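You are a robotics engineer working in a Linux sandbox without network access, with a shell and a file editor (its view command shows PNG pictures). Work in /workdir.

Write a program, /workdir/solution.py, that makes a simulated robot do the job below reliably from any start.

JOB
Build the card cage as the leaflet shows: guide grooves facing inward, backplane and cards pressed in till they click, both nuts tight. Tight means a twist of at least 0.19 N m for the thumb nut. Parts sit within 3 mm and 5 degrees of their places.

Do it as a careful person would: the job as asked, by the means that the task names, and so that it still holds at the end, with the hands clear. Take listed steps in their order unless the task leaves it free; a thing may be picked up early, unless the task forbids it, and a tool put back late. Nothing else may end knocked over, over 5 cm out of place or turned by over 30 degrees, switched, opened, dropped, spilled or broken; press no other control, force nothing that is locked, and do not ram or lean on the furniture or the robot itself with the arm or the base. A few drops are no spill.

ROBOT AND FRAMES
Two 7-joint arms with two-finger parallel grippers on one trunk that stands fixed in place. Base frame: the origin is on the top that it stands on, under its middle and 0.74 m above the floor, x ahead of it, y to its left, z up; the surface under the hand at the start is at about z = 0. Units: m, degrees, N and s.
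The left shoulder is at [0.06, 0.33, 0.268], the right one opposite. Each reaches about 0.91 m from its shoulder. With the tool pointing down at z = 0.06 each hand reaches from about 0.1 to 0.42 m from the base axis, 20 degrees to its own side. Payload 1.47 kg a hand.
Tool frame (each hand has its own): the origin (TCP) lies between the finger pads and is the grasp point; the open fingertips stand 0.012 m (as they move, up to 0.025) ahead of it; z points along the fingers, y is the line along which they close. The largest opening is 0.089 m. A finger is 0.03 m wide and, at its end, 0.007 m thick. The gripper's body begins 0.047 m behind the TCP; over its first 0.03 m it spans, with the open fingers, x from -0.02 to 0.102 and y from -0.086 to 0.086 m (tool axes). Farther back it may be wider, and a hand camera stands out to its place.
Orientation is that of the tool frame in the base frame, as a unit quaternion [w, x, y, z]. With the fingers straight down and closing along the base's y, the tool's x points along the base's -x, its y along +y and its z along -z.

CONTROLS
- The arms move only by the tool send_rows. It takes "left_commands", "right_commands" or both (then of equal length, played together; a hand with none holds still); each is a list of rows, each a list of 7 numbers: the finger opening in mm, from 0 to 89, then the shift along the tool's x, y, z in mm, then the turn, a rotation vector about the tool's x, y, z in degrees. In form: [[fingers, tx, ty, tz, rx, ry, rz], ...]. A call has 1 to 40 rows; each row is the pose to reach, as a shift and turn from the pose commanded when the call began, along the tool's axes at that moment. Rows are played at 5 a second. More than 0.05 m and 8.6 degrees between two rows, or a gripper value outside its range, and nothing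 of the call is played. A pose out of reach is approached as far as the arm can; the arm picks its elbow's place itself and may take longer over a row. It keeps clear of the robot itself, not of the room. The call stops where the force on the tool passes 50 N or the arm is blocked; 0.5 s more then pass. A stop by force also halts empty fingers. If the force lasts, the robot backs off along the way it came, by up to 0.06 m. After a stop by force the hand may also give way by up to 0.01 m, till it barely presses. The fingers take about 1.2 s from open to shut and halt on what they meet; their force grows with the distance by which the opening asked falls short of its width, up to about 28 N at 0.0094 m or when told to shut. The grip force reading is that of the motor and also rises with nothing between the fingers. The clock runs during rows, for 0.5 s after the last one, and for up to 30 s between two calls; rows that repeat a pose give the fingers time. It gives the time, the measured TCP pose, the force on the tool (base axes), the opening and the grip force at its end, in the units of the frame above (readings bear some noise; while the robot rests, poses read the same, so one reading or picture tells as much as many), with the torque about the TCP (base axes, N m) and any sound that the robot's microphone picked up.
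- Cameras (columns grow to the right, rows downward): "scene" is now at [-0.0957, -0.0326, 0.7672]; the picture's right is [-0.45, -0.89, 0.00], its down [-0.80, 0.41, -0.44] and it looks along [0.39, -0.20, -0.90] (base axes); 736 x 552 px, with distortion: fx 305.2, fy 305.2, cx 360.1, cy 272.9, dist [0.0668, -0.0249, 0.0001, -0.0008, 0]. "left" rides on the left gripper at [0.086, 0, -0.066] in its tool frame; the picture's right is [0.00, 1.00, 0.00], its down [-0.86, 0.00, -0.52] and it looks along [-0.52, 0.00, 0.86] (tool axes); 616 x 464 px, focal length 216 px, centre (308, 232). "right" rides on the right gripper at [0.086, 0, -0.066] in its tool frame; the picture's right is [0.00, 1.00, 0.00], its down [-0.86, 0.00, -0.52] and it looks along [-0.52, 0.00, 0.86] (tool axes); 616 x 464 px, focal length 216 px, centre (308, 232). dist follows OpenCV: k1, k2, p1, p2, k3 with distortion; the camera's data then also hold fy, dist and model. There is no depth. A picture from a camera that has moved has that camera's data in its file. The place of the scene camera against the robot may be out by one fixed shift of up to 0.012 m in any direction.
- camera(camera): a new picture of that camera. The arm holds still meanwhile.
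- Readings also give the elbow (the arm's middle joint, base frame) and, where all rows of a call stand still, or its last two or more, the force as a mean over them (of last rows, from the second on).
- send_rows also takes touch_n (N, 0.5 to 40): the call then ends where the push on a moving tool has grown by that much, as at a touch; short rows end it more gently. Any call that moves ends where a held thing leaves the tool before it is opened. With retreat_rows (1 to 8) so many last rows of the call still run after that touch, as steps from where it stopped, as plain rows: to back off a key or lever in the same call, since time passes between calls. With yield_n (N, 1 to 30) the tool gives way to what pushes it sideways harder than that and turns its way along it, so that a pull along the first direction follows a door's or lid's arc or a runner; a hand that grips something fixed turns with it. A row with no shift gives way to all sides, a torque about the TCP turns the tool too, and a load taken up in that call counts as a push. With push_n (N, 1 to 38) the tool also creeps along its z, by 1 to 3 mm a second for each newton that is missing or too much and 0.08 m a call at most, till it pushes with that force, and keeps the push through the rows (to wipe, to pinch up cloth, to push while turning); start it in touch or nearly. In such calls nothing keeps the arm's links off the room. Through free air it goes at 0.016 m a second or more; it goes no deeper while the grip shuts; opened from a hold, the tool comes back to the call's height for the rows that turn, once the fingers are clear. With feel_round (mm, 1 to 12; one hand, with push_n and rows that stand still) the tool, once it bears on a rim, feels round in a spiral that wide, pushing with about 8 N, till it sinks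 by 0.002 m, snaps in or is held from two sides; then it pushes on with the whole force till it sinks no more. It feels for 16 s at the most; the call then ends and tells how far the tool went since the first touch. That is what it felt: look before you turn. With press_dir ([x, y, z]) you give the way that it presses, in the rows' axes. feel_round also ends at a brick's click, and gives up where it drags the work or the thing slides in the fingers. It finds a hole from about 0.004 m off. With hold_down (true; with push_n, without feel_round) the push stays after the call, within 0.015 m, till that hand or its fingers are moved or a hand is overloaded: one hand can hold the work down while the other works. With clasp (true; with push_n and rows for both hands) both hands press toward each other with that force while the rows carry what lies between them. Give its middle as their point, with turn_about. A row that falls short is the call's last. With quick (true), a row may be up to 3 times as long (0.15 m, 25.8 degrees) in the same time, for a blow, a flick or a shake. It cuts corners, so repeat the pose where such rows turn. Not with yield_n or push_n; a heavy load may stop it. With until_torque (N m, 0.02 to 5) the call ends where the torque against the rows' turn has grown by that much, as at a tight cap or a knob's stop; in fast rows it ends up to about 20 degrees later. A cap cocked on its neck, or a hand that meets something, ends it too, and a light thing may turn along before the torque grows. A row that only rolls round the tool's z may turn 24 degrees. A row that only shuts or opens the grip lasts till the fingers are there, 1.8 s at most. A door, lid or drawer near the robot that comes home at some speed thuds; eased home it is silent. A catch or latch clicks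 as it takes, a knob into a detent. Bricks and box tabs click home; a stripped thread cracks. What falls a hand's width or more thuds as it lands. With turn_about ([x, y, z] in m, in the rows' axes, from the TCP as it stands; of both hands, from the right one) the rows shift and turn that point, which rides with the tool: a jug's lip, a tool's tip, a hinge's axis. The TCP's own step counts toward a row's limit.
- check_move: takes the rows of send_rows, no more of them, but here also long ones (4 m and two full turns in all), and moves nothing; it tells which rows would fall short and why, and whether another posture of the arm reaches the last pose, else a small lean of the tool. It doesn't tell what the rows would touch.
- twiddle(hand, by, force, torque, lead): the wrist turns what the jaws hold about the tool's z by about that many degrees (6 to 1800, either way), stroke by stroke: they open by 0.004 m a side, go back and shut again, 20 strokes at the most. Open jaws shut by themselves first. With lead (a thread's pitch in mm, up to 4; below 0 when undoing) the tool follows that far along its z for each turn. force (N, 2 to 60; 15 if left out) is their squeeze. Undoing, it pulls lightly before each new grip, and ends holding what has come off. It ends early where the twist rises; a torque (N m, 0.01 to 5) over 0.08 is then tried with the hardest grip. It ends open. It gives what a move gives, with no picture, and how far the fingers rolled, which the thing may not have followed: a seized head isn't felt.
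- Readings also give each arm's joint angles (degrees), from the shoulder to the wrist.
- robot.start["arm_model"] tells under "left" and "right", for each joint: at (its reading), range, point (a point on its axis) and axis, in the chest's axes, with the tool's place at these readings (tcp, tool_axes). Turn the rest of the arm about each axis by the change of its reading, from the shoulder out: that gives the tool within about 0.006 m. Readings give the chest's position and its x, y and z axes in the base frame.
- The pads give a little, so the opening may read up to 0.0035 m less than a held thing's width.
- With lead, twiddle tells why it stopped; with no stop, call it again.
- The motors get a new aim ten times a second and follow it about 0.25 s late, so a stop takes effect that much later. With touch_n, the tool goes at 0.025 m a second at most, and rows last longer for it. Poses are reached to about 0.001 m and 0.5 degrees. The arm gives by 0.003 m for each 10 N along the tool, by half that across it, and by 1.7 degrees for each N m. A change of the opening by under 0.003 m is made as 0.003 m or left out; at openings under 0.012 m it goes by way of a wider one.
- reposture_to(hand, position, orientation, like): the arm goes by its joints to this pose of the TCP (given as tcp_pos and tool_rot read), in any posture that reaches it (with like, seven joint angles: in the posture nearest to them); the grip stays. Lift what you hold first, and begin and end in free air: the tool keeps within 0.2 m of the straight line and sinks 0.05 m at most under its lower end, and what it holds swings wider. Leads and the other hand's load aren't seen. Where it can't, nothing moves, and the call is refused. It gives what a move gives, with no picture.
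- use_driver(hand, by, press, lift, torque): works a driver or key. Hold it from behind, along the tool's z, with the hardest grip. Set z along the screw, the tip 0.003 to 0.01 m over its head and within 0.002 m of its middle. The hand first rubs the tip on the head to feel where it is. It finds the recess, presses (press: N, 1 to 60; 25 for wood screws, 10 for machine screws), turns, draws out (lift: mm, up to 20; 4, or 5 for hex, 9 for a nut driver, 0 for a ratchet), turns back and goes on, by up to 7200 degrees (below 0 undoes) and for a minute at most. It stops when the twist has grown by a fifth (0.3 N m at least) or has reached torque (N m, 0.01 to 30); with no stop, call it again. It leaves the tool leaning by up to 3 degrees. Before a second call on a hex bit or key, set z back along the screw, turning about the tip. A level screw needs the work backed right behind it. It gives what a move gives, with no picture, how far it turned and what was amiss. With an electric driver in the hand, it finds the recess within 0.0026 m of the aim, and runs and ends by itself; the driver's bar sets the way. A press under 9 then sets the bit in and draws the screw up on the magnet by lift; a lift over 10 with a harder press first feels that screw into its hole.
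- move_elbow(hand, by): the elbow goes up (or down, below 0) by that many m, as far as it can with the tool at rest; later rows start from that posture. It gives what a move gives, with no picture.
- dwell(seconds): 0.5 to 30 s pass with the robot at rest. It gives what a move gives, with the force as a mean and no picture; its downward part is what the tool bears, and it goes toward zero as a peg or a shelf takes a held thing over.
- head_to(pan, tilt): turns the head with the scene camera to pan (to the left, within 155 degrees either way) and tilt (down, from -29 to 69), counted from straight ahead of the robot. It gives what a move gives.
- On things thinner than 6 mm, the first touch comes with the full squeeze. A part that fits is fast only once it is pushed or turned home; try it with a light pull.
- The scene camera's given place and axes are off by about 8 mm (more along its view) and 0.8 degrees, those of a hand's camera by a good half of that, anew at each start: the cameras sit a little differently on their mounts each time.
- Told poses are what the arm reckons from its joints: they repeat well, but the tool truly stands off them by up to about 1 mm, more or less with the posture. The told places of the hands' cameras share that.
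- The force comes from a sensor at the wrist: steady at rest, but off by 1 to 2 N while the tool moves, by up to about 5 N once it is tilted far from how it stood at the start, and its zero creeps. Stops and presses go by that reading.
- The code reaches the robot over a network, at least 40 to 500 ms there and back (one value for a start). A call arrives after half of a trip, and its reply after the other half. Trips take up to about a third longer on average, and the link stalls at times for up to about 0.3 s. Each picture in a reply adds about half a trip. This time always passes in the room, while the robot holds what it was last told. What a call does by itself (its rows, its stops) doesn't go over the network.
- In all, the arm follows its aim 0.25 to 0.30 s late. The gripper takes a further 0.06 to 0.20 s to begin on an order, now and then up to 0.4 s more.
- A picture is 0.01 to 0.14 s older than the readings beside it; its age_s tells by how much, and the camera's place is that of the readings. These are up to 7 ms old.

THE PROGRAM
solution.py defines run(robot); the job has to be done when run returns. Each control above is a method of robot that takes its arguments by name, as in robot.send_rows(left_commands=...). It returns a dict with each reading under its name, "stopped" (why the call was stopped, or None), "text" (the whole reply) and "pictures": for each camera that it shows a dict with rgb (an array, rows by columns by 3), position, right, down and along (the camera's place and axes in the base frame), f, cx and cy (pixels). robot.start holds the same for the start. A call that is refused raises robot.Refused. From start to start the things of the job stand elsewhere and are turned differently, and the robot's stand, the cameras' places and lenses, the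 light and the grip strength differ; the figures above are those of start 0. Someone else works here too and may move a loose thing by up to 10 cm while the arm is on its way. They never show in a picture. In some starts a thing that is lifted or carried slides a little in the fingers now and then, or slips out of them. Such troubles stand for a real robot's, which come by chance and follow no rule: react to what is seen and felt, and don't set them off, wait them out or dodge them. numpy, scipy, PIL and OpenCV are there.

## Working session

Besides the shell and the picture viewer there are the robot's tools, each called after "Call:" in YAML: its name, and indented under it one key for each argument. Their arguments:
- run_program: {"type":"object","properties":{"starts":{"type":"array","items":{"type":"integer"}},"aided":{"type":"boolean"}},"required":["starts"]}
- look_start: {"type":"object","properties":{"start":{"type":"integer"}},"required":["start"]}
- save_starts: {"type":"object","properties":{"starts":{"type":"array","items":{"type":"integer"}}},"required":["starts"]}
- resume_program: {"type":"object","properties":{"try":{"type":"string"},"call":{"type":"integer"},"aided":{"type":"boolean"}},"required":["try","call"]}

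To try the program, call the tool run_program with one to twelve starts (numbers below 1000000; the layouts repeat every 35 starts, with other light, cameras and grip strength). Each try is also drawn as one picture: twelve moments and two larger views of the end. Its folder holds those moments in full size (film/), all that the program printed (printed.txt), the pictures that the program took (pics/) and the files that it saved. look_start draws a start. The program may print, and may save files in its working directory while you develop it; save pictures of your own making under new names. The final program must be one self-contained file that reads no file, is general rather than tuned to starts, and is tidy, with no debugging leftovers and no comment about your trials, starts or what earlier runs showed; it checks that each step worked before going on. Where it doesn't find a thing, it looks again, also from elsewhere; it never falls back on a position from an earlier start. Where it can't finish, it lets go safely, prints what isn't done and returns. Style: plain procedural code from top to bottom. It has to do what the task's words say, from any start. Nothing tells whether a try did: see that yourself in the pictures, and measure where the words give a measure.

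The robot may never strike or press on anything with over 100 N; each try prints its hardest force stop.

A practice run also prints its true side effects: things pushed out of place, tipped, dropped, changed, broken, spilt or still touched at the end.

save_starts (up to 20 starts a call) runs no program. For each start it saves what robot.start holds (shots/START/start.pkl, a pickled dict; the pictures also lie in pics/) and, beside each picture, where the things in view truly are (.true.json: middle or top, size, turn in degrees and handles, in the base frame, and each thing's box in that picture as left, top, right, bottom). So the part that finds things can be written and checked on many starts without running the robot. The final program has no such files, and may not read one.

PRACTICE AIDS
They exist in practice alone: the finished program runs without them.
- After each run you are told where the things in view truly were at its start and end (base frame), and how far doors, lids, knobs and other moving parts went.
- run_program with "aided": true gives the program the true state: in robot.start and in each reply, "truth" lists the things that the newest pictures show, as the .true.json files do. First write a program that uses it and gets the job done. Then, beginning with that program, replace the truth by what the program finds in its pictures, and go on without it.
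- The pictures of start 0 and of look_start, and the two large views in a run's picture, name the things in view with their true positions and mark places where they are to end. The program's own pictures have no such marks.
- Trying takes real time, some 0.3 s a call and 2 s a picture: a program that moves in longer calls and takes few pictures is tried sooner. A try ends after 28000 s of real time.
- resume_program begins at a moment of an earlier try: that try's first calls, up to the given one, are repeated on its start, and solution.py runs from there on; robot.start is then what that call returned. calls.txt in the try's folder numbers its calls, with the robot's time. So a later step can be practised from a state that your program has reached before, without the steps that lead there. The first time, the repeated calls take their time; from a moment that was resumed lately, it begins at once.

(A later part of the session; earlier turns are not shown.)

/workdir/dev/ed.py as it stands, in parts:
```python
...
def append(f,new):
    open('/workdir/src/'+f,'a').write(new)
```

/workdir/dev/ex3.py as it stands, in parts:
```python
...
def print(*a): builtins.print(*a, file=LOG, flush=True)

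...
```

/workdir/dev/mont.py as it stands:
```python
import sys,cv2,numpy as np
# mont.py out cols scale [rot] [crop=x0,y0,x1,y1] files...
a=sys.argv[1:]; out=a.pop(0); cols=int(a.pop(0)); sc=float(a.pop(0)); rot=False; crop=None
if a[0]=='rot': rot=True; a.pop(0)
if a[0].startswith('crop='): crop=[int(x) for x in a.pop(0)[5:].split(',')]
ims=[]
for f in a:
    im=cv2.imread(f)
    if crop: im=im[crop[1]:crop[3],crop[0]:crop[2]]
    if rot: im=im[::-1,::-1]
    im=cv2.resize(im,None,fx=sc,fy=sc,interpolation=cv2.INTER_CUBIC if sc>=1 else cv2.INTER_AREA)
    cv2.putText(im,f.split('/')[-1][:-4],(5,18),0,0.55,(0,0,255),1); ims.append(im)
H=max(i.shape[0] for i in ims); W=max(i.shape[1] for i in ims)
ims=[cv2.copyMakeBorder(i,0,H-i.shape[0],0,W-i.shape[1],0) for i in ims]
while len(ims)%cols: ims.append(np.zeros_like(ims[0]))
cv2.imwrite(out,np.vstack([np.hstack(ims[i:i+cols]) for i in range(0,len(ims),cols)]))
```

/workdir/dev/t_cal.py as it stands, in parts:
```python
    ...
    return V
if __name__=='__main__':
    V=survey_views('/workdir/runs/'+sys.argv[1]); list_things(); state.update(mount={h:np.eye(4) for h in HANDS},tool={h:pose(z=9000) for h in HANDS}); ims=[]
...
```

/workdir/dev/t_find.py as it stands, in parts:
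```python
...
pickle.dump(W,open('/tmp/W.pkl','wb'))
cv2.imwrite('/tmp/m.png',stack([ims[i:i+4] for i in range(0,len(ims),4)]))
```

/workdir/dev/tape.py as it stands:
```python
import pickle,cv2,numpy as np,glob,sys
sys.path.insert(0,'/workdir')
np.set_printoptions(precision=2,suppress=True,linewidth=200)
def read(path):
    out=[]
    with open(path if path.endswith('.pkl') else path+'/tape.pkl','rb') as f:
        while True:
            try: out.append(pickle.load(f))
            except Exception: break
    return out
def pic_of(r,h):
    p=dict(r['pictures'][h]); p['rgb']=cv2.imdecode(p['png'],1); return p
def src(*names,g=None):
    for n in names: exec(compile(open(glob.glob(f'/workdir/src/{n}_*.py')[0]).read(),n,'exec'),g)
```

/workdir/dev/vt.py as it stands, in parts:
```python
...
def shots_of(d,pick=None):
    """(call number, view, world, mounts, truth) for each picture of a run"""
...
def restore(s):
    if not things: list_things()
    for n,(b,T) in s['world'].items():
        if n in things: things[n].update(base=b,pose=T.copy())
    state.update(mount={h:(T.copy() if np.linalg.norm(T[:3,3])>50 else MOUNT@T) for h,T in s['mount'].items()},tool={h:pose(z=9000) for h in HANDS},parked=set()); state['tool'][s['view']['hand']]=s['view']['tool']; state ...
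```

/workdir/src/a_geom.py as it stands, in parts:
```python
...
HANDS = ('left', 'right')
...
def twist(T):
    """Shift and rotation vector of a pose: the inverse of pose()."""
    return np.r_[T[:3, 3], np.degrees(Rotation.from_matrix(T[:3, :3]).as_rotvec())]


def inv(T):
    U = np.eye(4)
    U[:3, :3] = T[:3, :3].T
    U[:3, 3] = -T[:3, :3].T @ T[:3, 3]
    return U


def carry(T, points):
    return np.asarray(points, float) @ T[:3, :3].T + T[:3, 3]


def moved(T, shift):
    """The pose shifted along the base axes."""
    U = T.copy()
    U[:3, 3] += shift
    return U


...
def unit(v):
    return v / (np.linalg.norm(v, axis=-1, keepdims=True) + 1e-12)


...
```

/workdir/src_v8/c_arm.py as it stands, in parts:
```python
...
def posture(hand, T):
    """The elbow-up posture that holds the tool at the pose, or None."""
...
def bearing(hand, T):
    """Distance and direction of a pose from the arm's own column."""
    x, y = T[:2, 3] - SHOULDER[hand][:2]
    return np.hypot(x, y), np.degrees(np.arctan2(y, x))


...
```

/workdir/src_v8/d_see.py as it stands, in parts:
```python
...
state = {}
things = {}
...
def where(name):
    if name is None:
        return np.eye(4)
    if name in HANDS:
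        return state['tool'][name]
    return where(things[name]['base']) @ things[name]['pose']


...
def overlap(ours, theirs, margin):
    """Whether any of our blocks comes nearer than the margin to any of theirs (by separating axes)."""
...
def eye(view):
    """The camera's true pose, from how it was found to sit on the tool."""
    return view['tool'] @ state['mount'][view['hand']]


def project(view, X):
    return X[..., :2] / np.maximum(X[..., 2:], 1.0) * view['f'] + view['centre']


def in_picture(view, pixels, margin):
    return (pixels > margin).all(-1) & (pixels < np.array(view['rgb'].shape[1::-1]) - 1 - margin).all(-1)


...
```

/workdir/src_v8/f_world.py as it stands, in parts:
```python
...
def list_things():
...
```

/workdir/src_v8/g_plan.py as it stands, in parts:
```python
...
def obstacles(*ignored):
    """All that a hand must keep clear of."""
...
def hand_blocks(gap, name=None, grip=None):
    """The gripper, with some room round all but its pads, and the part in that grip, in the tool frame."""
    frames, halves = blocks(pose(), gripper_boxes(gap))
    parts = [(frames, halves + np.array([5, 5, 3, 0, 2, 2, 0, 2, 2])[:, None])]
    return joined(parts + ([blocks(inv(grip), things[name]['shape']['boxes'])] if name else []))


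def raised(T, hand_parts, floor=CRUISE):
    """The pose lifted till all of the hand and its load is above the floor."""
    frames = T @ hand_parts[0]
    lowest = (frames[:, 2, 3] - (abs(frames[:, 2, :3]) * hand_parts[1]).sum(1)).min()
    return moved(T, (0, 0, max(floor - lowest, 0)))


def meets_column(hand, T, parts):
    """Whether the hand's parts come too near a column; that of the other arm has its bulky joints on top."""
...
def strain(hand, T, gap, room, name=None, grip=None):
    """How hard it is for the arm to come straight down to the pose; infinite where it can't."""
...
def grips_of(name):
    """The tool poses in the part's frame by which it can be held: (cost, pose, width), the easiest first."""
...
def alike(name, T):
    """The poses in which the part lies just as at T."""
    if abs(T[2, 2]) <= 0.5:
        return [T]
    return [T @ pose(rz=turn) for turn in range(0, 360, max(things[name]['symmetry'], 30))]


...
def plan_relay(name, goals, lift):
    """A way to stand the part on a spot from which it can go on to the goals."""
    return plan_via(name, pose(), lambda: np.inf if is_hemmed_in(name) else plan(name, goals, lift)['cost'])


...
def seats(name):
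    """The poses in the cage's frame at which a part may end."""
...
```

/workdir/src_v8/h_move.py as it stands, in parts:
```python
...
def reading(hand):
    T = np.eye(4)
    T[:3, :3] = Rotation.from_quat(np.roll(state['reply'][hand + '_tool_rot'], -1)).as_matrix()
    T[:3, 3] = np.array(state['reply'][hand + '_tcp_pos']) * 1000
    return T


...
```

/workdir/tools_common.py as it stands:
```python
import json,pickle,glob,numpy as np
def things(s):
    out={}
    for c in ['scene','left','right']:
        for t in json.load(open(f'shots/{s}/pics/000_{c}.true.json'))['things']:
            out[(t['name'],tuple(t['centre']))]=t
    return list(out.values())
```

```bash
cd /workdir && ls runs | tr '\n' ' ' | cut -c1-3000; ls shots | tr '\n' ' '; cat dev/vt.py; for r in runs/*_start17 runs/*_start52 runs/*_start15 runs/*_start50; do [ -f $r/log.txt ] && echo $r && grep -E "^PLAN (bar|backplane)" $r/log.txt | head -4; done
```

```text
003_start1 004_start0 005_start23 006_start9 007_start9 008_start9 009_start9 010_start0 010_start13 010_start14 010_start15 010_start17 010_start2 010_start23 010_start26 010_start30 010_start31 010_start6 010_start8 011_start9 012_start1 012_start3 012_start6 012_start9 013_start3 013_start9 014_start9 015_start0 015_start10 015_start11 015_start15 015_start17 015_start2 015_start22 015_start29 015_start3 015_start31 015_start6 015_start8 016_start14 017_start0 017_start1 017_start14 017_start15 017_start17 017_start19 017_start2 017_start26 017_start29 017_start3 017_start6 017_start8 018_start14 019_start14 019_start17 019_start19 019_start26 020_start14 020_start19 020_start26 021_start17 022_start39 022_start40 022_start42 022_start44 022_start45 022_start46 022_start47 022_start48 022_start49 022_start51 022_start52 022_start53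 023_start54 023_start55 023_start56 023_start57 023_start58 023_start59 023_start60 023_start61 023_start62 023_start63 023_start65 023_start66 024_start1 024_start12 024_start14 024_start23 024_start7 025_start1 025_start12 025_start23 025_start7 026_start1 026_start12 026_start20 026_start7 027_start1 027_start12 027_start20 027_start7 028_start1 028_start32 028_start33 028_start34 029_start1 030_start55 030_start58 030_start60 030_start66 030_start67 030_start68 030_start69 030_start70 030_start71 030_start72 030_start73 030_start74 031_start1 031_start2 031_start23 031_start31 031_start33 031_start4 032_start1 032_start12 032_start23 032_start31 032_start33 032_start4 033_start1 033_start12 033_start23 033_start4 033_start55 034_start55 034_start58 034_start69 034_start70 034_start75 034_start76 034_start77 034_start78 034_start79 034_start80 034_start81 034_start82 035_start83 035_start84 035_start85 035_start86 035_start87 035_start88 035_start89 035_start90 035_start91 035_start92 035_start93 035_start94 036_start83 036_start85 036_start87 036_start91 
0 1 10 11 12 13 14 15 16 17 18 19 2 20 21 22 23 24 25 26 27 28 29 3 30 31 32 33 34 4 5 6 7 8 9 # offline vision test helpers
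from tape import *
import time,os
src(*sorted({os.path.basename(f)[0] for f in glob.glob('/workdir/src/[a-z]_*.py')}),g=globals())
def _error(n): return ''
def _snap(n): pass
def _skip(n): pass
LOG=[]
def _log(*a): LOG.append(' '.join(map(str,a)))
from tools_common import things as truth_of
def views_of(d):
    V=[];gap={'left':89,'right':89}
    for n,a,r in read(d):
        if isinstance(r,str): continue
        if n=='camera': V.append(make_view(a['camera'],pic_of(r,a['camera']),gap[a['camera']]))
        elif 'left_finger_gap' in r: gap={h:r[h+'_finger_gap']*1000 for h in HANDS}
    return V
def reset():
    things.clear(); state.update(mount={h:MOUNT.copy() for h in HANDS},tool={h:np.eye(4) for h in HANDS})
def add(name,sh,T,base=None): things[name]={'shape':sh,'pose':T,'base':base}
def truth(s):
    tt=truth_of(s); out={}
    P=lambda t:pose(t['centre'][0]*1000,t['centre'][1]*1000,0,rz=t['yaw'])
    g=[t for t in tt if t['name']=='card guide']; out['nuts']=[P(t) for t in tt if t['name']=='thumb nut']
    for t in tt:
        k={'cage chassis':'cage','backplane':'board','hold-down bar':'bar'}.get(t['name'])
        if k: out[k]=P(t)@pose(rz=90*(k=='bar'))
        if t['name']=='blue card': out['rack']=P(t)@pose(-66)
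    yaw=g[0]['yaw']; L=np.array([inv(pose(rz=yaw))@P(t) for t in g])[:,:2,3]; out['holder']=pose(rz=yaw)@pose(*(L.max(0)+L.min(0))/2)
    return out
def draw(view,names,s=1,im=None):
    im=cv2.resize(view['rgb'][:,:,::-1],None,fx=s,fy=s,interpolation=cv2.INTER_CUBIC) if im is None else im; allp=[]
    for n in names:
        sm=visible_edges(n,view)
        if not len(sm[0]): continue
        w,o,_,_=trace(view,where(n),sm,2); ok=((w>0)&(abs(o)<0.9)).any(1); px=project(view,carry(inv(eye(view))@where(n),sm[0])); allp.append(px)
        for u,k in zip(px,ok): cv2.circle(im,tuple(((u+0.5)*s*16-8).astype(int)),10,(0,255,0) if k else (0,0,255),-1,cv2.LINE_AA,4)
    view['px']=np.concatenate(allp) if allp else np.zeros((1,2))
    return im
def crop(view,im,s,m=10):
    lo=np.maximum(view['px'].min(0)-m,0)*s; hi=(view['px'].max(0)+m)*s
    return im[int(lo[1]):int(hi[1]),int(lo[0]):int(hi[0])][::-1,::-1].copy()
def stack(rows):
    rs=[]
    for r in rows:
        H=max(i.shape[0] for i in r); rs.append(np.hstack([cv2.copyMakeBorder(i,0,H-i.shape[0]+3,0,3,0) for i in r]))
    W=max(i.shape[1] for i in rs); return np.vstack([cv2.copyMakeBorder(i,0,0,0,W-i.shape[1],0) for i in rs])
def old_view(f,gap=89):
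    d=pickle.load(open(f,'rb')); h={'l':'left','r':'right'}[f.split('v_')[-1][0]]
    d.setdefault('cx',308); d.setdefault('cy',232); return make_view(h,d,gap)
def mount9():
    D=pickle.load(open('/workdir/dev/D9.pkl','rb')); state['mount'].update(left=D['l'].copy(),right=D['r'].copy())
def shots_of(d,pick=None):
    """(call number, view, world, mounts, truth) for each picture of a run"""
    V=[];gap={'left':89,'right':89};k=0;state['offsets']={h:[] for h in HANDS}
    for n,a,r in read(d):
        if isinstance(r,str): continue
        if n=='camera':
            h=a['camera']; p=r['pictures'][h]; c=np.eye(4); c[:3,:3]=np.array([p[x] for x in ('right','down','along')]).T; c[:3,3]=np.array(p['position'])*1000
            state['offsets'][h].append((c[:3,2],np.array(last[h+'_tcp_pos'])*1000-(c@inv(MOUNT))[:3,3]))
            if not pick or pick(k,r):
                V.append(dict(n=k,view=make_view(h,pic_of(r,h),gap[h]),world=r['world'][0],mount=r['world'][1],truth=r.get('truth'),run=d))
        elif 'left_finger_gap' in r: gap={h:r[h+'_finger_gap']*1000 for h in HANDS}; last=r
        k+=1
    for s in V: align(s['view'])
    return V
def restore(s):
    if not things: list_things()
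    for n,(b,T) in s['world'].items():
        if n in things: things[n].update(base=b,pose=T.copy())
    state.update(mount={h:(T.copy() if np.linalg.norm(T[:3,3])>50 else MOUNT@T) for h,T in s['mount'].items()},tool={h:pose(z=9000) for h in HANDS},parked=set()); state['tool'][s['view']['hand']]=s['view']['tool']; state['reply']={s['view']['hand']+'_finger_gap':s['view']['gap']/1000}
runs/010_start17
runs/015_start17
PLAN backplane left 8 [  20.      9.     28.49 -127.28  127.28    0.  ] (384.3, 25.4) (246.3, -31.4) 
runs/017_start17
PLAN backplane left 8 [  20.      9.     28.49 -127.28  127.28    0.  ] (384.2, 25.4) (247.6, -31.4) 
PLAN bar left 35 [  -0.     -2.9    32.08 -116.4   116.4    20.53] (165.7, -108.2) (237.6, -24.8) 
PLAN bar left 28 [   0.      1.38   30.68  122.05 -122.05   10.68] (181.4, -101.5) (237.6, -24.8) 
PLAN bar left 35 [  -0.     -2.9    32.08 -116.4   116.4    20.53] (165.4, -107.6) (237.6, -24.8) 
runs/019_start17
runs/022_start52
PLAN backplane left 7 [  20.      9.     28.49 -127.28  127.28    0.  ] (384.2, 25.2) (259.9, -30.5) 
PLAN bar left 45 [  -0.     -2.9    32.08 -116.4   116.4    20.53] (166.3, -107.9) (248.4, -24.3) 
runs/010_start15
runs/015_start15
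PLAN backplane left 40 [ -20.     -8.87   32.12 -116.4   116.4    20.53] (142.3, 67.4) (237.2, -44.2) 
PLAN backplane left 50 [ -20.     -7.37   30.71 -122.05  122.05   10.68] (142.5, 66.9) (237.2, -44.1) 
PLAN bar left 67 [  -0.    -84.9    32.08 -116.4   116.4    20.53] (414.0, -92.5) (258.0, -49.0) 
runs/017_start15
PLAN backplane left 40 [ -20.     -8.87   32.12 -116.4   116.4    20.53] (142.5, 67.4) (236.9, -44.1) 
PLAN backplane left 50 [ -20.     -7.37   30.71 -122.05  122.05   10.68] (142.6, 66.8) (237.2, -44.2) 
PLAN backplane left 14 [ -20.     -6.     28.49 -127.28  127.28    0.  ] (213.8, 57.1) (237.2, -44.2) 
PLAN bar left 71 [  0.    84.9   32.08 116.4  116.4  -20.53] (413.9, -92.5) (257.7, -48.9) 
```

```bash
cd /workdir && cat > dev/t_why.py <<'E'
import sys; sys.path.insert(0,'/workdir/dev')
from vt import *
def load(run,n):
    st,th=pickle.load(open(f'/workdir/runs/{run}/snap_{n}.pkl','rb')); list_things(); state.update(st)
    for k,t in th.items(): things.setdefault(k,{}).update(t)
def why(hand,T,gap,room,name=None,grip=None):
    gripper, loaded = hand_blocks(gap), hand_blocks(gap, name, grip); top=raised(T,loaded); out=[]
    for share in (0,0.5,1):
        U=moved(T,share*(top[:3,3]-T[:3,3])); j=posture(hand,U)
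        if j is None: out.append('noik'); continue
        s=''
        if meets_column(hand,U,gripper): s+='C'
        if j[3]>165 and (abs(j[4])>50 or j[5]<5): s+='F'
        if overlap((U@gripper[0],gripper[1]),room,0.8+6*(share==1)): s+='O'
        out.append(s+str(j.round().astype(int)[2:]).replace('  ',' '))
    return ' '.join(out)
if __name__=='__main__':
    load(sys.argv[1],sys.argv[2]); name=sys.argv[3]; room=obstacles(name)
    print(twist(where(name)))
    for n,(cost,grip,width) in enumerate(grips_of(name)):
        if cost>70: break
        for hand in sys.argv[4:]:
            for T in alike(name,where(name))[:1]:
                s=strain(hand,T@grip,width+14,room,name,grip); w=why(hand,T@grip,width+14,room,name,grip)
                if 'noik' not in w and w.count('C')+w.count('O')<3: print(n,hand,cost,f'y{grip[1,3]:.0f} x{grip[0,3]:.0f} lean{np.degrees(np.arcsin(-grip[2,0])):.0f} d{bearing(hand,T@grip)[0]:.0f}',f'{s:.0f}',w)
E
python3 dev/t_why.py 036_start87 347 bar left right; grep -n "PLAN bar" -A22 runs/022_start52/log.txt | cut -c1-150 | grep -v camera | head -12
```

```text
[  9.78 170.4   -0.97  -0.09   0.06  34.68]
3 left 10.0 y-1 x-0 lean-10 d168 inf F[ -66 180 -53  51 -105] [  0 178  8  64 -141] [  0 167  7  81 -139]
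4 left 10.0 y-1 x-0 lean10 d168 inf F[ 50 180 53 51 10] [ 0 178  8 64 39] [ 0 167  7 81 41]
7 left 20.0 y-3 x-0 lean-20 d169 inf [  0 176  18  44 -156] [  0 171  13  66 -150] O[  0 162  11  83 -148]
8 left 20.0 y-3 x-0 lean20 d169 inf [ 0 176 18 44 24] [ 0 171 13 66 30] O[ 0 162 11 83 32]
10 left 20.0 y-40 x-0 lean0 d194 inf FO[ 61 180 61 42  7] [ 0 179  0 55 43] [ 0 169  0 72 43]
11 left 20.0 y-40 x0 lean0 d194 inf F[ -61 180 -61  42 -101] [  0 179  0  55 -137] [  0 169  0  72 -137]
15 left 30.0 y-5 x-0 lean-30 d170 inf [  0 168  21  51 -164] [  0 165  16  71 -158] O[  0 157  14  87 -154]
19 left 30.0 y-41 x-0 lean-10 d195 inf [  0 177  11  34 -151] [  0 172  7  58 -148] O[  0 163  6  76 -146]
27 left 40.0 y-43 x-0 lean-20 d197 inf O[  0 169  16  43 -160] [  0 165  12  63 -156] O[  0 157  10  80 -153]
27 right 40.0 y-43 x-0 lean-20 d466 inf O[ 0 139 52 12 -80] [ 0 142 30 22 -60] O[ 0 138 21 34 -50]
31 left 40.0 y37 x-0 lean-20 d147 59 [ 37 180  45  54 -166] [  0 177  14  71 -143] [  0 167  13  88 -141]
32 left 40.0 y37 x-0 lean20 d147 54 [ 37 180 45 54 14] [ 0 177 14 71 37] [ 0 167 13 88 39]
34 left 41.0 y-82 x-0 lean0 d227 inf O[ 0 178  0 22 36] [ 0 174  0 48 36] O[ 0 165  0 66 36]
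34 right 41.0 y-82 x-0 lean0 d433 inf O[ 0 137  0 29 146] [ 0 135  0 41 146] O[ 0 129  0 54 146]
35 left 41.0 y-82 x0 lean0 d227 inf O[  0 178  0  22 -144] [  0 174  0  48 -144] O[  0 165  0  66 -144]
35 right 41.0 y-82 x0 lean0 d433 inf O[ 0 137  0 29 -34] [ 0 135  0 41 -34] O[ 0 129  0 54 -34]
39 left 45.0 y-11 x-0 lean-45 d174 inf O[ 46 156  16  61 -166] [  0 155  18  78 -165] O[  0 150  17  94 -161]
39 right 45.0 y-11 x-0 lean-45 d493 inf O[ 0 139 -58 -41  9] [ 0 138 -78 -36 31] O[  0 142  81  23 -105]
41 left 50.0 y-45 x-0 lean-30 d198 inf O[  0 161  18  52 -166] [  0 158  14  69 -161] O[  0 152  13  85 -158]
41 right 50.0 y-45 x-0 lean-30 d464 inf O[ 52 149  0 -8 -47] [ 0 144 62 17 -89] O[ 0 144 40 26 -68]
45 left 50.0 y35 x-0 lean-30 d148 inf [  0 175  24  51 -160] [  0 171  18  73 -153] O[  0 163  17  90 -149]
46 left 50.0 y35 x-0 lean30 d148 inf [ 0 175 24 51 20] [ 0 171 18 73 27] O[ 0 163 17 90 31]
48 left 51.0 y-81 x0 lean-10 d226 inf FO[-41 180 -62 24 81] [-13 180 -23 47 56] O[ 0 171 -7 63 45]
51 left 51.0 y-81 x0 lean10 d226 inf F[-41 180 -62 24 -99] [ -13 180 -23  47 -124] O[  0 171  -7  63 -135]
69 left 65.0 y29 x-0 lean-45 d151 inf O[ 88 164  0  56 -149] [  0 162  21  78 -163] O[  0 156  19  94 -158]
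519:PLAN bar left 45 [  -0.     -2.9    32.08 -116.4   116.4    20.53] (166.3, -107.9) (248.4, -24.3) 
520-  [313] 472s repo r  p=[ 159.9 -145.7  329.9] F=[-0.2, -0.1, 0.7] M=[0.0, -0.02, -0.01] g=25.9  
521-  [314] 476s repo r  p=[   5.1 -533.1  329.5] F=[0.2, 0.0, 0.4] M=[0.01, 0.03, -0.01] g=25.9  
522-  [315] 478s repo r  p=[ -38.3 -697.4  329.6] F=[-0.1, 0.2, 0.4] M=[-0.03, -0.02, -0.01] g=25.9  
523-  [316] 479s repo l  p=[  5.4 532.2 330.5] F=[0.1, -0.2, 0.6] M=[0.04, 0.02, -0.01] g=28.3  
524-  [317] 484s repo l  p=[ -1.8 129.2 330.3] F=[-0.2, -0.4, 0.1] M=[0.06, -0.03, -0.02] g=28.3  
525-   way round 1 10
526-  [318] 486s repo l  p=[ 10.6 169.  178.5] F=[-0.6, -0.7, -0.3] M=[0.12, -0.08, -0.07] g=28.3  
528-   refit bar 0.97 [ 0.9  -0.19  0.32  0.03 -0.12  0.04] TRUE-EST [ 0.1 -0.2  0.5] yaw 0.2 tilt 0
529-   cand bar [ 20.01 157.5   34.82] 0.63 0.87
530-   cand bar [ 42.75 124.78  34.82] 0.56 0.82
531-   cand bar [ -6.09 195.03  34.82] 0.55 0.72
```

View /workdir/runs/036_start87/film.png

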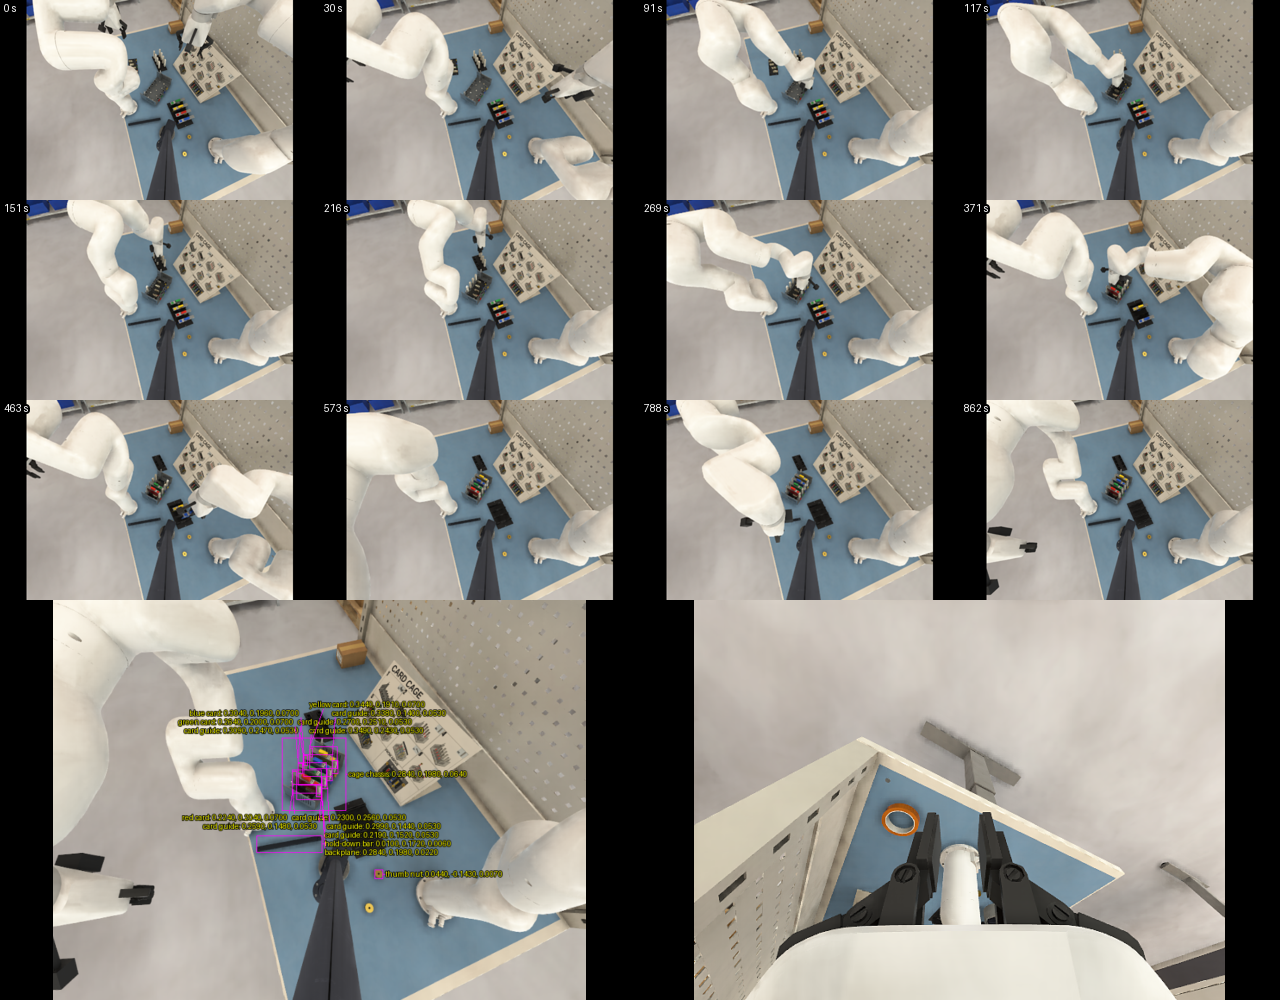

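```bash
cd /workdir && cat > /tmp/mast.py <<'E'
import sys; sys.path.insert(0,'/workdir/dev')
from vt import *
S=shots_of('runs/036_start87',lambda k,r:k<40 or 350<k<415)
def wire(im,view,boxes,col=(0,0,255)):
    U=inv(eye(view))
    for b in boxes:
        C=[np.array([b[i,0],b[j,1],b[k,2]]) for i in (0,1) for j in (0,1) for k in (0,1)]
        for a in range(8):
            for c in range(a):
                if bin(a^c).count('1')==1:
                    P=carry(U,np.linspace(C[a],C[c],60)); P=P[P[:,2]>20]
                    if len(P)>1: cv2.polylines(im,[project(view,P).round().astype(np.int32)],False,col,1)
ims=[]
for s in S:
    restore(s) if s['mount'].get(s['view']['hand']) is not None and len(s['mount'])==2 else None
S2=[s for s in S if s['n']>350]
mount=S2[0]['mount']
for s in S:
    state['mount']=mount; v=s['view']; X=carry(inv(eye(v)),[(0,0,60),(0,0,300)]); px=project(v,X)
    if (X[:,2]>30).all() and in_picture(v,px,5).all():
        im=v['rgb'][:,:,::-1].copy(); im=np.clip(im*1.5,0,255).astype(np.uint8); wire(im,v,things['trunk']['shape']['boxes'][3:]); cv2.putText(im,f"{s['n']} {eye(v)[:3,3].round()}",(5,18),0,0.5,(0,255,255),1); ims.append(im)
print(len(ims))
ims=ims[:6]
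while len(ims)%2: ims.append(ims[0]*0)
cv2.imwrite('/tmp/m.png',np.vstack([np.hstack(ims[i:i+2]) for i in range(0,len(ims),2)]))
E
python3 /tmp/mast.py
```

```text
7
```

View /tmp/m.png

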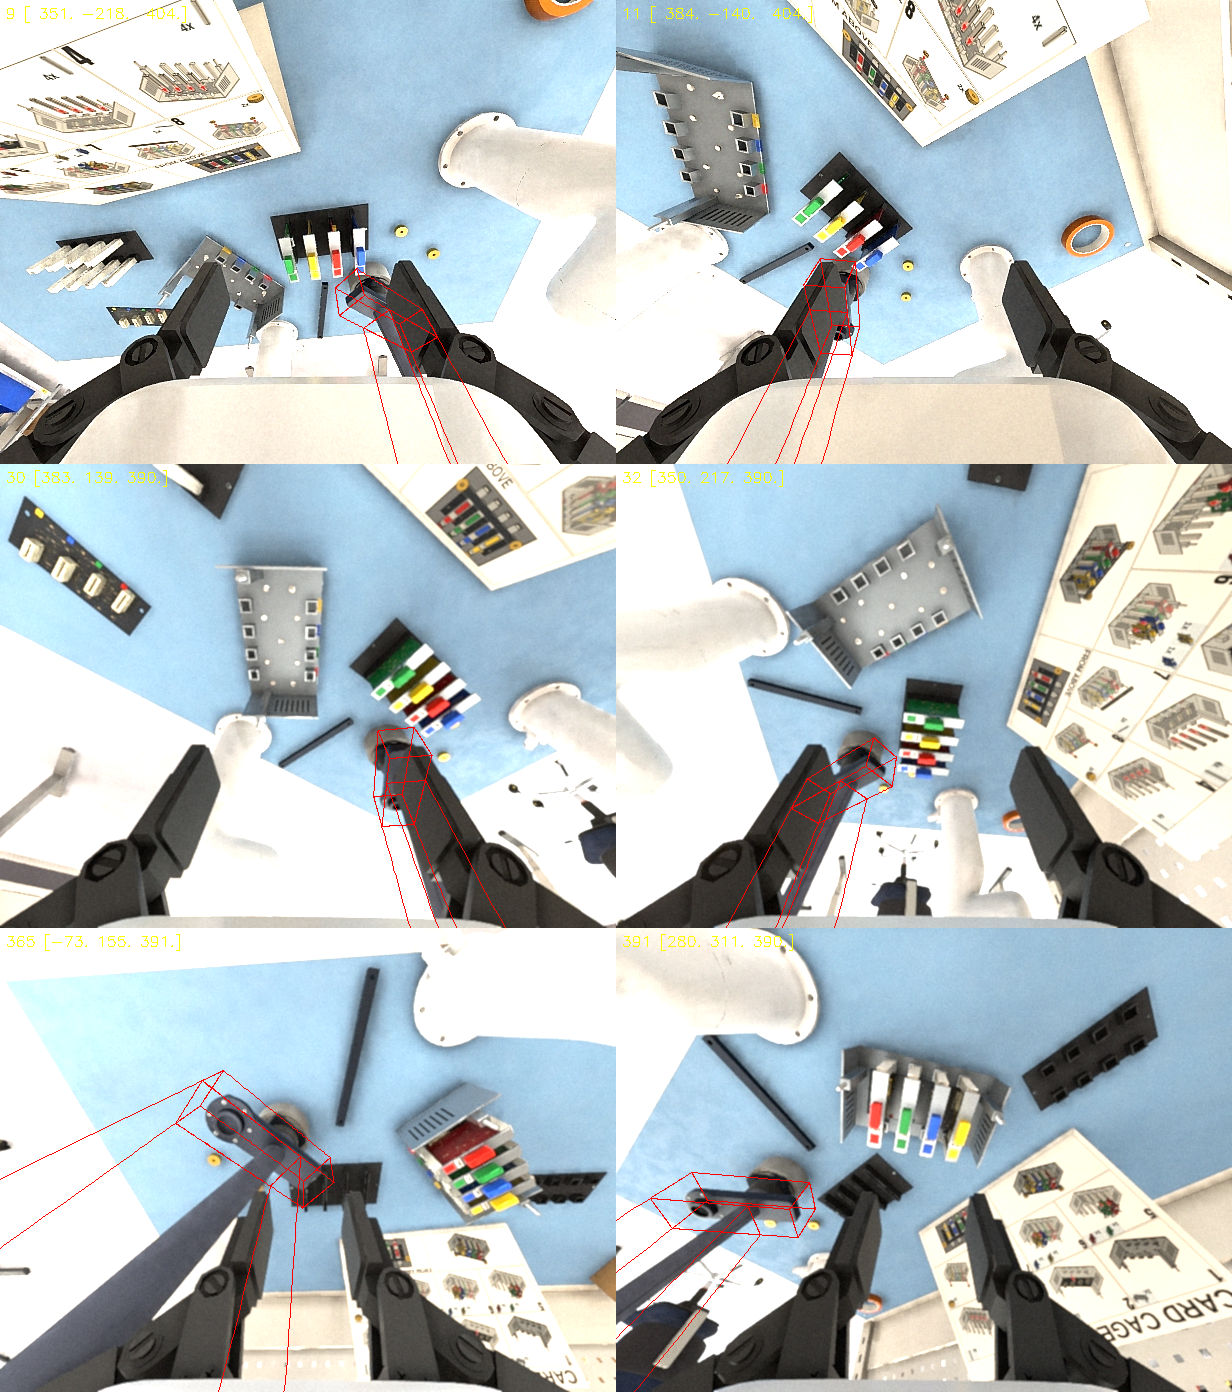

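```bash
cd /workdir && sed -e "s/wire(im,v,things\['trunk'\]\['shape'\]\['boxes'\]\[3:\])/wire(im,v,[box(0,0,100,800,36,36)]); wire(im,v,[box(-22,0,60,132,216,70)],(0,255,0))/" -e "s/ims=ims\[:6\]/ims=[cv2.resize(ims[k][150:,:],None,fx=1.4,fy=1.4) for k in (3,4,5,6)]/" /tmp/mast.py > /tmp/mast2.py && python3 /tmp/mast2.py
```

```text
7
```

View /tmp/m.png

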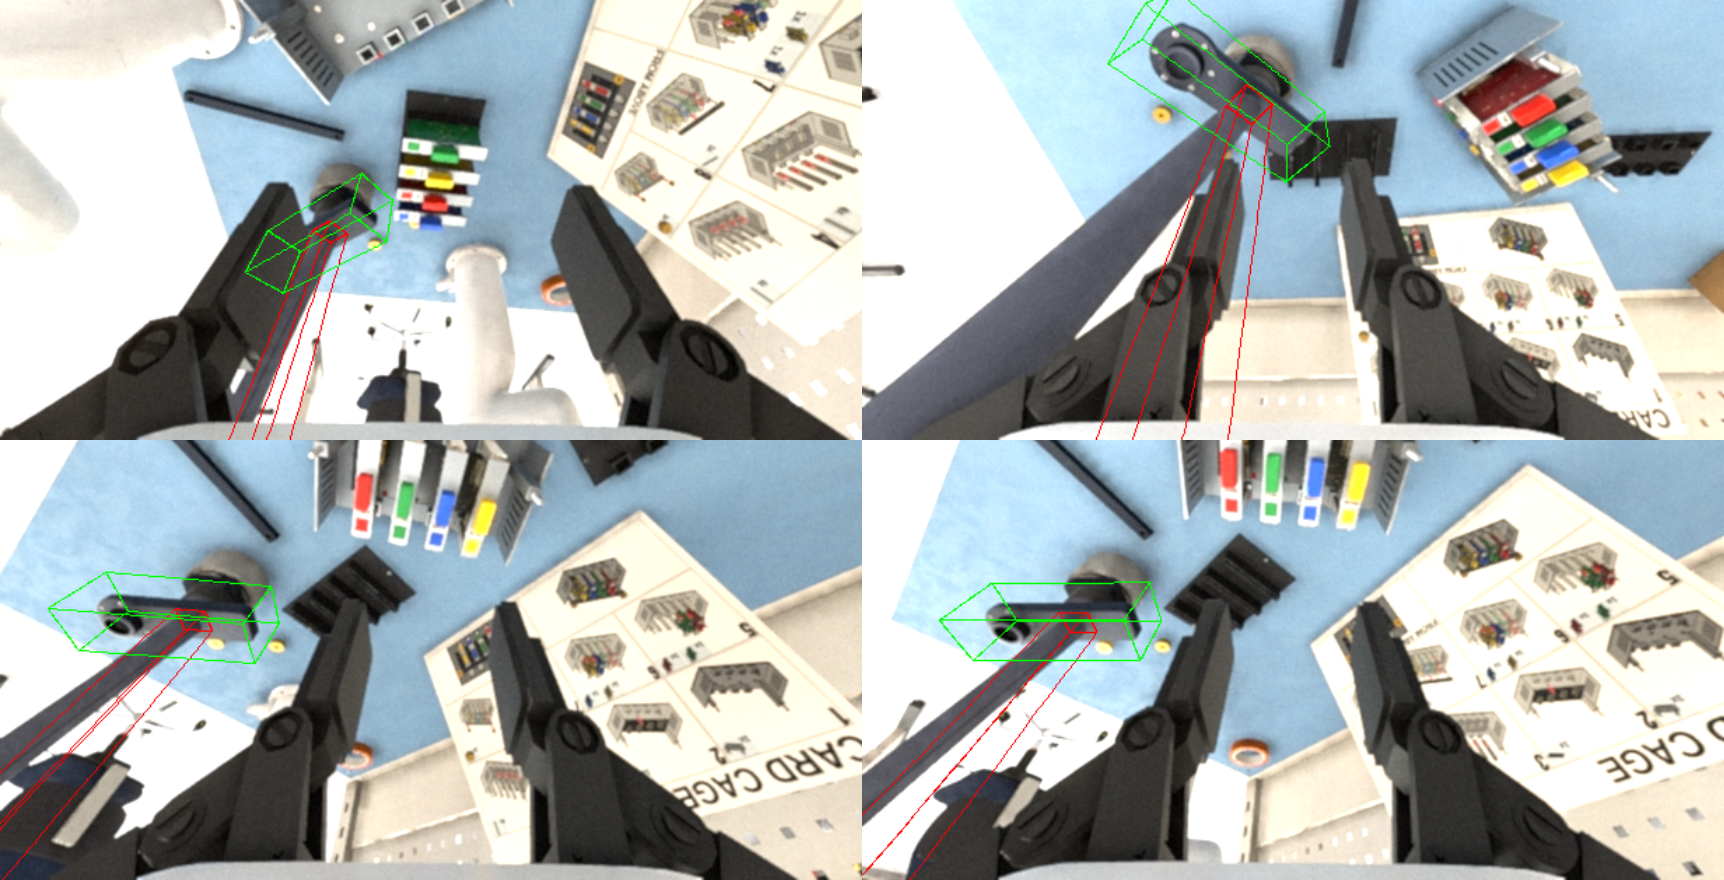

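```bash
cd /workdir && cat > /tmp/mast3.py <<'E'
import sys; sys.path.insert(0,'/workdir/dev')
from vt import *
S={s['n']:s for s in shots_of('runs/036_start87',lambda k,r:k in (365,391))}
state['mount']=S[365]['mount']
def plane(n,p,q,ox,oy):
    v=S[n]['view']; E=eye(v); r=[E[:3,:3]@np.r_[(np.array([(x-ox)/1.4,(y-oy)/1.4+150])-v['centre'])/v['f'],1] for x,y in (p,q)]
    return unit(np.cross(*r)),E[:3,3]
A=[plane(365,(1215,110),(862,412),862,0),plane(365,(1222,165),(965,418),862,0)]
B=[plane(391,(160,620),(0,735),0,440),plane(391,(185,640),(0,782),0,440)]
for z in (130,200,300,400,500,800):
    M=[];b=[]
    for P in (A,B):
        for s,(n,c) in zip((1,-1),P):
            M.append([n[0],n[1],s]); b.append(n@c-n[2]*z)
    x,res,*_=np.linalg.lstsq(np.array(M),np.array(b),rcond=None); print(z,x,res)
E
python3 /tmp/mast3.py; python3 - <<'E'
import pickle
for s in (0,17,6,15):
    d=pickle.load(open(f'/workdir/shots/{s}/start.pkl','rb')); print(s,d['pictures']['scene']['position'],[ (k,v) for k,v in d.items() if 'head' in k or 'chest' in k])
E
```

```text
130 [-4.37  9.64 19.46] [10.41]
200 [-25.31   5.14  17.11] [2.37]
300 [-55.24  -1.29  13.74] [0.76]
400 [-85.16  -7.73  10.37] [10.77]
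500 [-115.08  -14.16    7.01] [32.4]
800 [-204.84  -33.46   -3.09] [167.03]
0 [-0.0957 -0.0326  0.7672] [('chest position', [-0.0001, 0.0001, 0.2679]), ('chest axes', [[1.0, -0.0002, 0.0], [0.0002, 1.0, 0.0], [0.0, 0.0, 1.0]]), ('head pan, tilt', [-26.9, 63.8])]
17 [-0.0969  0.0235  0.7636] [('chest position', [0.0001, 0.0, 0.2679]), ('chest axes', [[1.0, 0.0002, 0.0], [-0.0002, 1.0, 0.0], [0.0, 0.0, 1.0]]), ('head pan, tilt', [20.5, 66.8])]
6 [-0.0867 -0.0392  0.7772] [('chest position', [0.0001, 0.0, 0.2681]), ('chest axes', [[1.0, 0.0004, 0.0], [-0.0004, 1.0, 0.0], [0.0, 0.0, 1.0]]), ('head pan, tilt', [-28.1, 56.4])]
15 [-0.1013  0.0257  0.7613] [('chest position', [0.0, -0.0001, 0.2679]), ('chest axes', [[1.0, -0.0002, 0.0], [0.0002, 1.0, 0.0], [0.0, 0.0, 1.0]]), ('head pan, tilt', [23.6, 68.8])]
```

```bash
cd /workdir && cat > /tmp/q.py <<'E'
import sys; sys.path.insert(0,'/workdir/dev')
from t_why import *
import glob
# all readings in send_rows with the arm near its limits: planned versus actual
T=read('runs/036_start85'); n=0
for name,a,r in T[1:]:
    if isinstance(r,str): continue
    n+=1
    if 36<=n<=49 and name!='camera':
        state['reply']=r; U=reading('left'); print(n,name[:4],U[:3,3].round(),np.array(r['left_joint angles']).round(),posture('left',U).round())
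load('036_start85',34); name='backplane'; room=obstacles(name); G=where('cage')@seats(name)[0]
for n,(cost,grip,width) in enumerate(grips_of(name)):
    for hand in HANDS:
        s=strain(hand,where(name)@grip,width+14,room,name,grip)
        if s<np.inf: print(n,hand,cost,f'x{grip[0,3]:.0f} lean{np.degrees(np.arcsin(-grip[2,0])):.0f} take {s:.0f} give {strain(hand,G@grip,width+14,room,name,grip):.0f}',why(hand,G@grip,width+14,room,name,grip))
state['parked']={'right'}
w=plan_relay(name,[G],0); print(w['cost'],w['goal'][:2,3])
E
python3 /tmp/q.py
```

```text
37 send [138. 465. 178.] [-64. -47.  -1. 161.   3.  85.  10.] [-65. -47.  -0. 161.   3.  85.   9.]
38 send [137. 464.  56.] [-63. -28.  -2. 174.   3.  55.   9.] [-65. -28.  -0. 173.   5.  55.   8.]
40 send [138. 464.  32.] [-62. -21.  -2. 174.   4.  47.   8.] [-64. -21.   0. 174.   5.  47.   7.]
41 send [138. 464.  32.] [-62. -21.  -2. 174.   4.  47.   8.] [-64. -21.  -0. 175.   5.  47.   7.]
42 send [137. 464. 182.] [-64. -47.  -2. 161.   3.  86.  10.] [-66. -47.   0. 161.   3.  86.   9.]
43 repo [251. 172. 182.] [ 25. -56.  -1. 170.  21.  60. 103.] [ 24. -56.   0. 170.  22.  60. 103.]
45 send [251. 173. 182.] [ 25. -56.  -1. 170.  21.  60. 103.] [ 24. -56.  -0. 170.  22.  60. 103.]
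46 send [250. 172.  70.] [ 10. -36.  28. 177.  58.  40.  75.] [ 32. -34.  -0. 180.  37.  30.  88.]
48 send [250. 173.  61.] [ 12. -33.  26. 177.  59.  36.  73.] [ 33. -31.   0. 180.  41.  27.  85.]
49 send [250. 173.  61.] [ 12. -33.  26. 177.  59.  36.  73.] [ 33. -31.  -0. 179.  41.  27.  85.]
6 left 12 x-20 lean10 take 61 give 16 [ 0 177 22 22 106] [ 0 174 13 44 114] [ 0 166 10 60 116]
14 left 22 x-20 lean20 take 12 give 32 [ 0 179 48 23 79] [ 0 177 27 44 97] [ 0 170 22 60 103]
18 left 22 x20 lean20 take 14 give inf noik F[ 33 180 55 64 89] [ 0 174 19 64 114]
21 left 32 x-20 lean-30 take 34 give inf F[  0 178  67  30 -125] [  0 179  41  47 -101] [ 0 172 33 63 -92]
22 left 32 x-20 lean30 take 11 give inf F[ 0 178 67 30 55] [ 0 179 41 47 79] [ 0 172 33 63 88]
26 left 32 x20 lean30 take 13 give inf noik noik [ 0 178 31 67 100]
33 left 47 x-20 lean-45 take 45 give inf F[  0 176  76  47 -152] F[  0 179  56  58 -128] [  0 174  48  73 -114]
35 left 47 x20 lean-45 take 46 give inf noik noik F[ 15 180  57  94 -114]
37 left 55 x-60 lean-10 take 19 give inf O[ 0 171 24 22 -83] [ 0 168 14 41 -74] [ 0 161 11 57 -71]
38 left 55 x-60 lean10 take 14 give inf O[ 0 171 24 22 97] [ 0 168 14 41 106] [ 0 161 11 57 109]
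45 left 57 x-20 lean-55 take 45 give inf F[ -1 172  75  58 -165] F[  0 176  61  67 -144] F[  0 174  54  80 -128]
47 left 57 x20 lean-55 take 45 give inf noik noik F[ 25 180  64 111 -133]
49 left 65 x-60 lean-20 take 17 give inf O[  0 171  49  24 -109] [ 0 171 29 41 -92] [ 0 164 23 57 -85]
50 left 65 x-60 lean20 take 10 give inf O[ 0 171 49 24 71] [ 0 171 29 41 88] [ 0 164 23 57 95]
54 left 65 x60 lean20 take 17 give inf noik noik [ 0 178 16 68 127]
57 left 75 x-60 lean-30 take 31 give inf FO[  0 171  65  32 -130] [  0 171  44  45 -109] [ 0 166 35 59 -99]
58 left 75 x-60 lean30 take 9 give inf FO[ 0 171 65 32 50] [ 0 171 44 45 71] [ 0 166 35 59 81]
62 left 75 x60 lean30 take 14 give inf noik noik C[ 20 180 50 92 94]
65 left 90 x-60 lean-45 take 37 give inf FO[  0 168  73  48 -153] F[  0 170  58  57 -134] [  0 167  49  68 -120]
67 left 90 x60 lean-45 take 46 give inf noik noik noik
69 left 100 x-60 lean-55 take 39 give inf O[ 76 171  0  24 -115] F[  0 168  62  66 -147] F[  0 167  55  76 -133]
71 left 100 x60 lean-55 take 46 give inf noik noik noik
83.6043273989684 [ 280. -240.]
```

```bash
cd /workdir && P=runs/035_start83/pics; awk '$2>700 {printf "%s:%s%s ", $1,int($2),substr($4,1,1)}' runs/035_start83/calls.txt | cut -c1-2500; echo; python3 - <<'E'
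import glob,json,numpy as np
for f in sorted(glob.glob('/workdir/runs/035_start83/pics/*.json')):
    n=int(f.split('/')[-1][:3])
    if n>410:
        d=json.load(open(f)); print(f.split('/')[-1][:5],(np.array(d['position'])*1000).round().astype(int),end='; ')
E
```

```text
324:742t 325:744s 326:746s 327:746c 328:750r 329:751c 330:752s 331:754s 332:754c 333:757s 334:758s 335:760s 336:764r 337:769r 338:771r 339:771c 340:773r 341:778r 342:778c 343:782r 344:788r 345:789c 346:795r 347:797r 348:797c 349:800r 350:803r 351:803c 352:807r 353:813r 354:813c 355:819r 356:819c 357:823r 358:824c 359:827r 360:827c 361:833r 362:833c 363:837r 364:838c 365:841r 366:841c 367:847r 368:847c 369:851r 370:852c 371:855r 372:855c 373:861r 374:861c 375:865r 376:866c 377:869r 378:869c 379:875r 380:876c 381:879r 382:880c 383:883r 384:883c 385:888r 386:893r 387:895r 388:896r 389:900r 390:902r 391:903c 392:906r 393:907c 394:910r 395:910c 396:917r 397:917c 398:921r 399:921c 400:924r 401:925c 402:927s 403:928s 404:933r 405:937r 406:939r 407:941r 408:944r 409:948r 410:948c 411:952r 412:952c 413:956r 414:957c 415:963r 416:964c 417:968r 418:968c 419:972r 420:972c 421:977r 422:978c 423:982r 424:982c 425:985r 426:986c 427:992r 428:992c 429:996r 430:997c 431:1000r 432:1000c 433:1007r 434:1007c 435:1011r 436:1012c 437:1015r 438:1015c 439:1021r 440:1022c 441:1025r 442:1026c 443:1029r 444:1030c 445:1035r 446:1036c 447:1039r 448:1040c 449:1043r 450:1043c 451:1049r 452:1049c 453:1053r 454:1054c 455:1057r 456:1057c 457:1062r 458:1066r 459:1068r 460:1070r 461:1073r 462:1076r 463:1076c 464:1080r 465:1080c 466:1084r 467:1084c 468:1090r 469:1090c 470:1094r 471:1095c 472:1098r 473:1098c 474:1101s 475:1102s 476:1106r 477:1111r 478:1113r 479:1115r 480:1118r 481:1122r 482:1122c 483:1126r 484:1126c 485:1130r 486:1130c 487:1137r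 488:1137c 489:1141r 490:1142c 491:1146r 492:1146c 493:1151r 494:1151c 495:1155r 496:1156c 497:1159r 498:1159c 499:1165r 500:1165c 501:1169r 502:1170c 503:1173r 504:1173c 505:1178r 506:1180s 507:1180c 508:1186r 509:1188s 510:1189s 511:1190c 512:1192s 513:1194s 514:1196s 515:1200r 516:1201c 517:1202s 518:1204s 519:1204c 520:1207s 521:1208s 522:1210s 523:1210c 524:1213r 525:1215s 526:1215c 527:1218s 528:1283t 529:1286s 530:1288s 531:1361t 532:1363s 533:1364s 534:1365c 535:1367s 536:1368s 

411_l [379 581 395]; 413_l [289 498 395]; 415_l [329 174 395]; 417_l [371 318 395]; 419_l [249 320 395]; 421_l [404 255 396]; 423_l [404 404 395]; 426_l [286 373 395]; 428_l [108 -19 395]; 430_l [249  33 395]; 432_l [178 133 395]; 439_r [ 402 -405  397]; 441_r [ 403 -255  397]; 443_r [ 285 -286  398]; 446_r [247 -33 397]; 448_r [107  17 397]; 450_r [  96 -104  397]; 459_l [262 240 395]; 461_l [396 306 395]; 463_l [272 390 396]; 465_l [246 197 395]; 468_l [392 234 395]; 470_l [288 342 395]; 472_l [329 173 395]; 474_l [371 318 395]; 476_l [248 320 395]; 478_l [317 -83 395]; 480_l [430  15 395]; 482_l [330  84 395]; 484_l [448 449 396]; 486_l [379 580 395]; 488_l [289 498 396]; 491_l [329 173 395]; 493_l [371 317 395]; 495_l [248 320 395]; 497_l [404 254 396]; 499_l [404 404 395]; 501_l [286 373 395]; 503_l [107 -19 395]; 505_l [249  33 396]; 507_l [178 133 396]; 515_r [ 404 -405  396]; 517_r [ 403 -256  397]; 519_r [ 285 -287  397]; 521_r [248 -33 397]; 523_r [107  18 397]; 525_r [  96 -104  397]; 534_l [262 241 395]; 536_l [396 308 395]; 538_l [272 391 396]; 541_l [246 198 395]; 543_l [391 234 395]; 545_l [288 342 395]; 547_l [329 174 396]; 549_l [370 318 395]; 551_l [249 321 395]; 553_l [317 -82 396]; 555_l [430  15 395]; 557_l [329  84 395]; 560_l [137 107 236]; 564_l [-60 112  86]; 570_l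 [324 337 212]; 573_l [324 336 202]; 577_l [324 336 218]; 580_l [254 397 245]; 590_l [263 244 240]; 
```

```bash
cd /workdir && P=runs/035_start83/pics; ls $P | grep png | awk -F_ '$1>378 && $1<412' | tr '\n' ' '; python3 dev/mont.py /tmp/m.png 3 0.9 $(ls $P/*.png | awk -F/ '{split($NF,a,"_"); if (a[1]>=379 && a[1]<=396) print}' | head -4) $P/428_left.png $P/448_right.png $P/557_left.png $P/560_left.png $P/564_left.png
```

```text
384_left.png 387_left.png 391_left.png 394_left.png 397_left.png 400_left.png 402_left.png 404_left.png 407_left.png 409_left.png 411_left.png 
```

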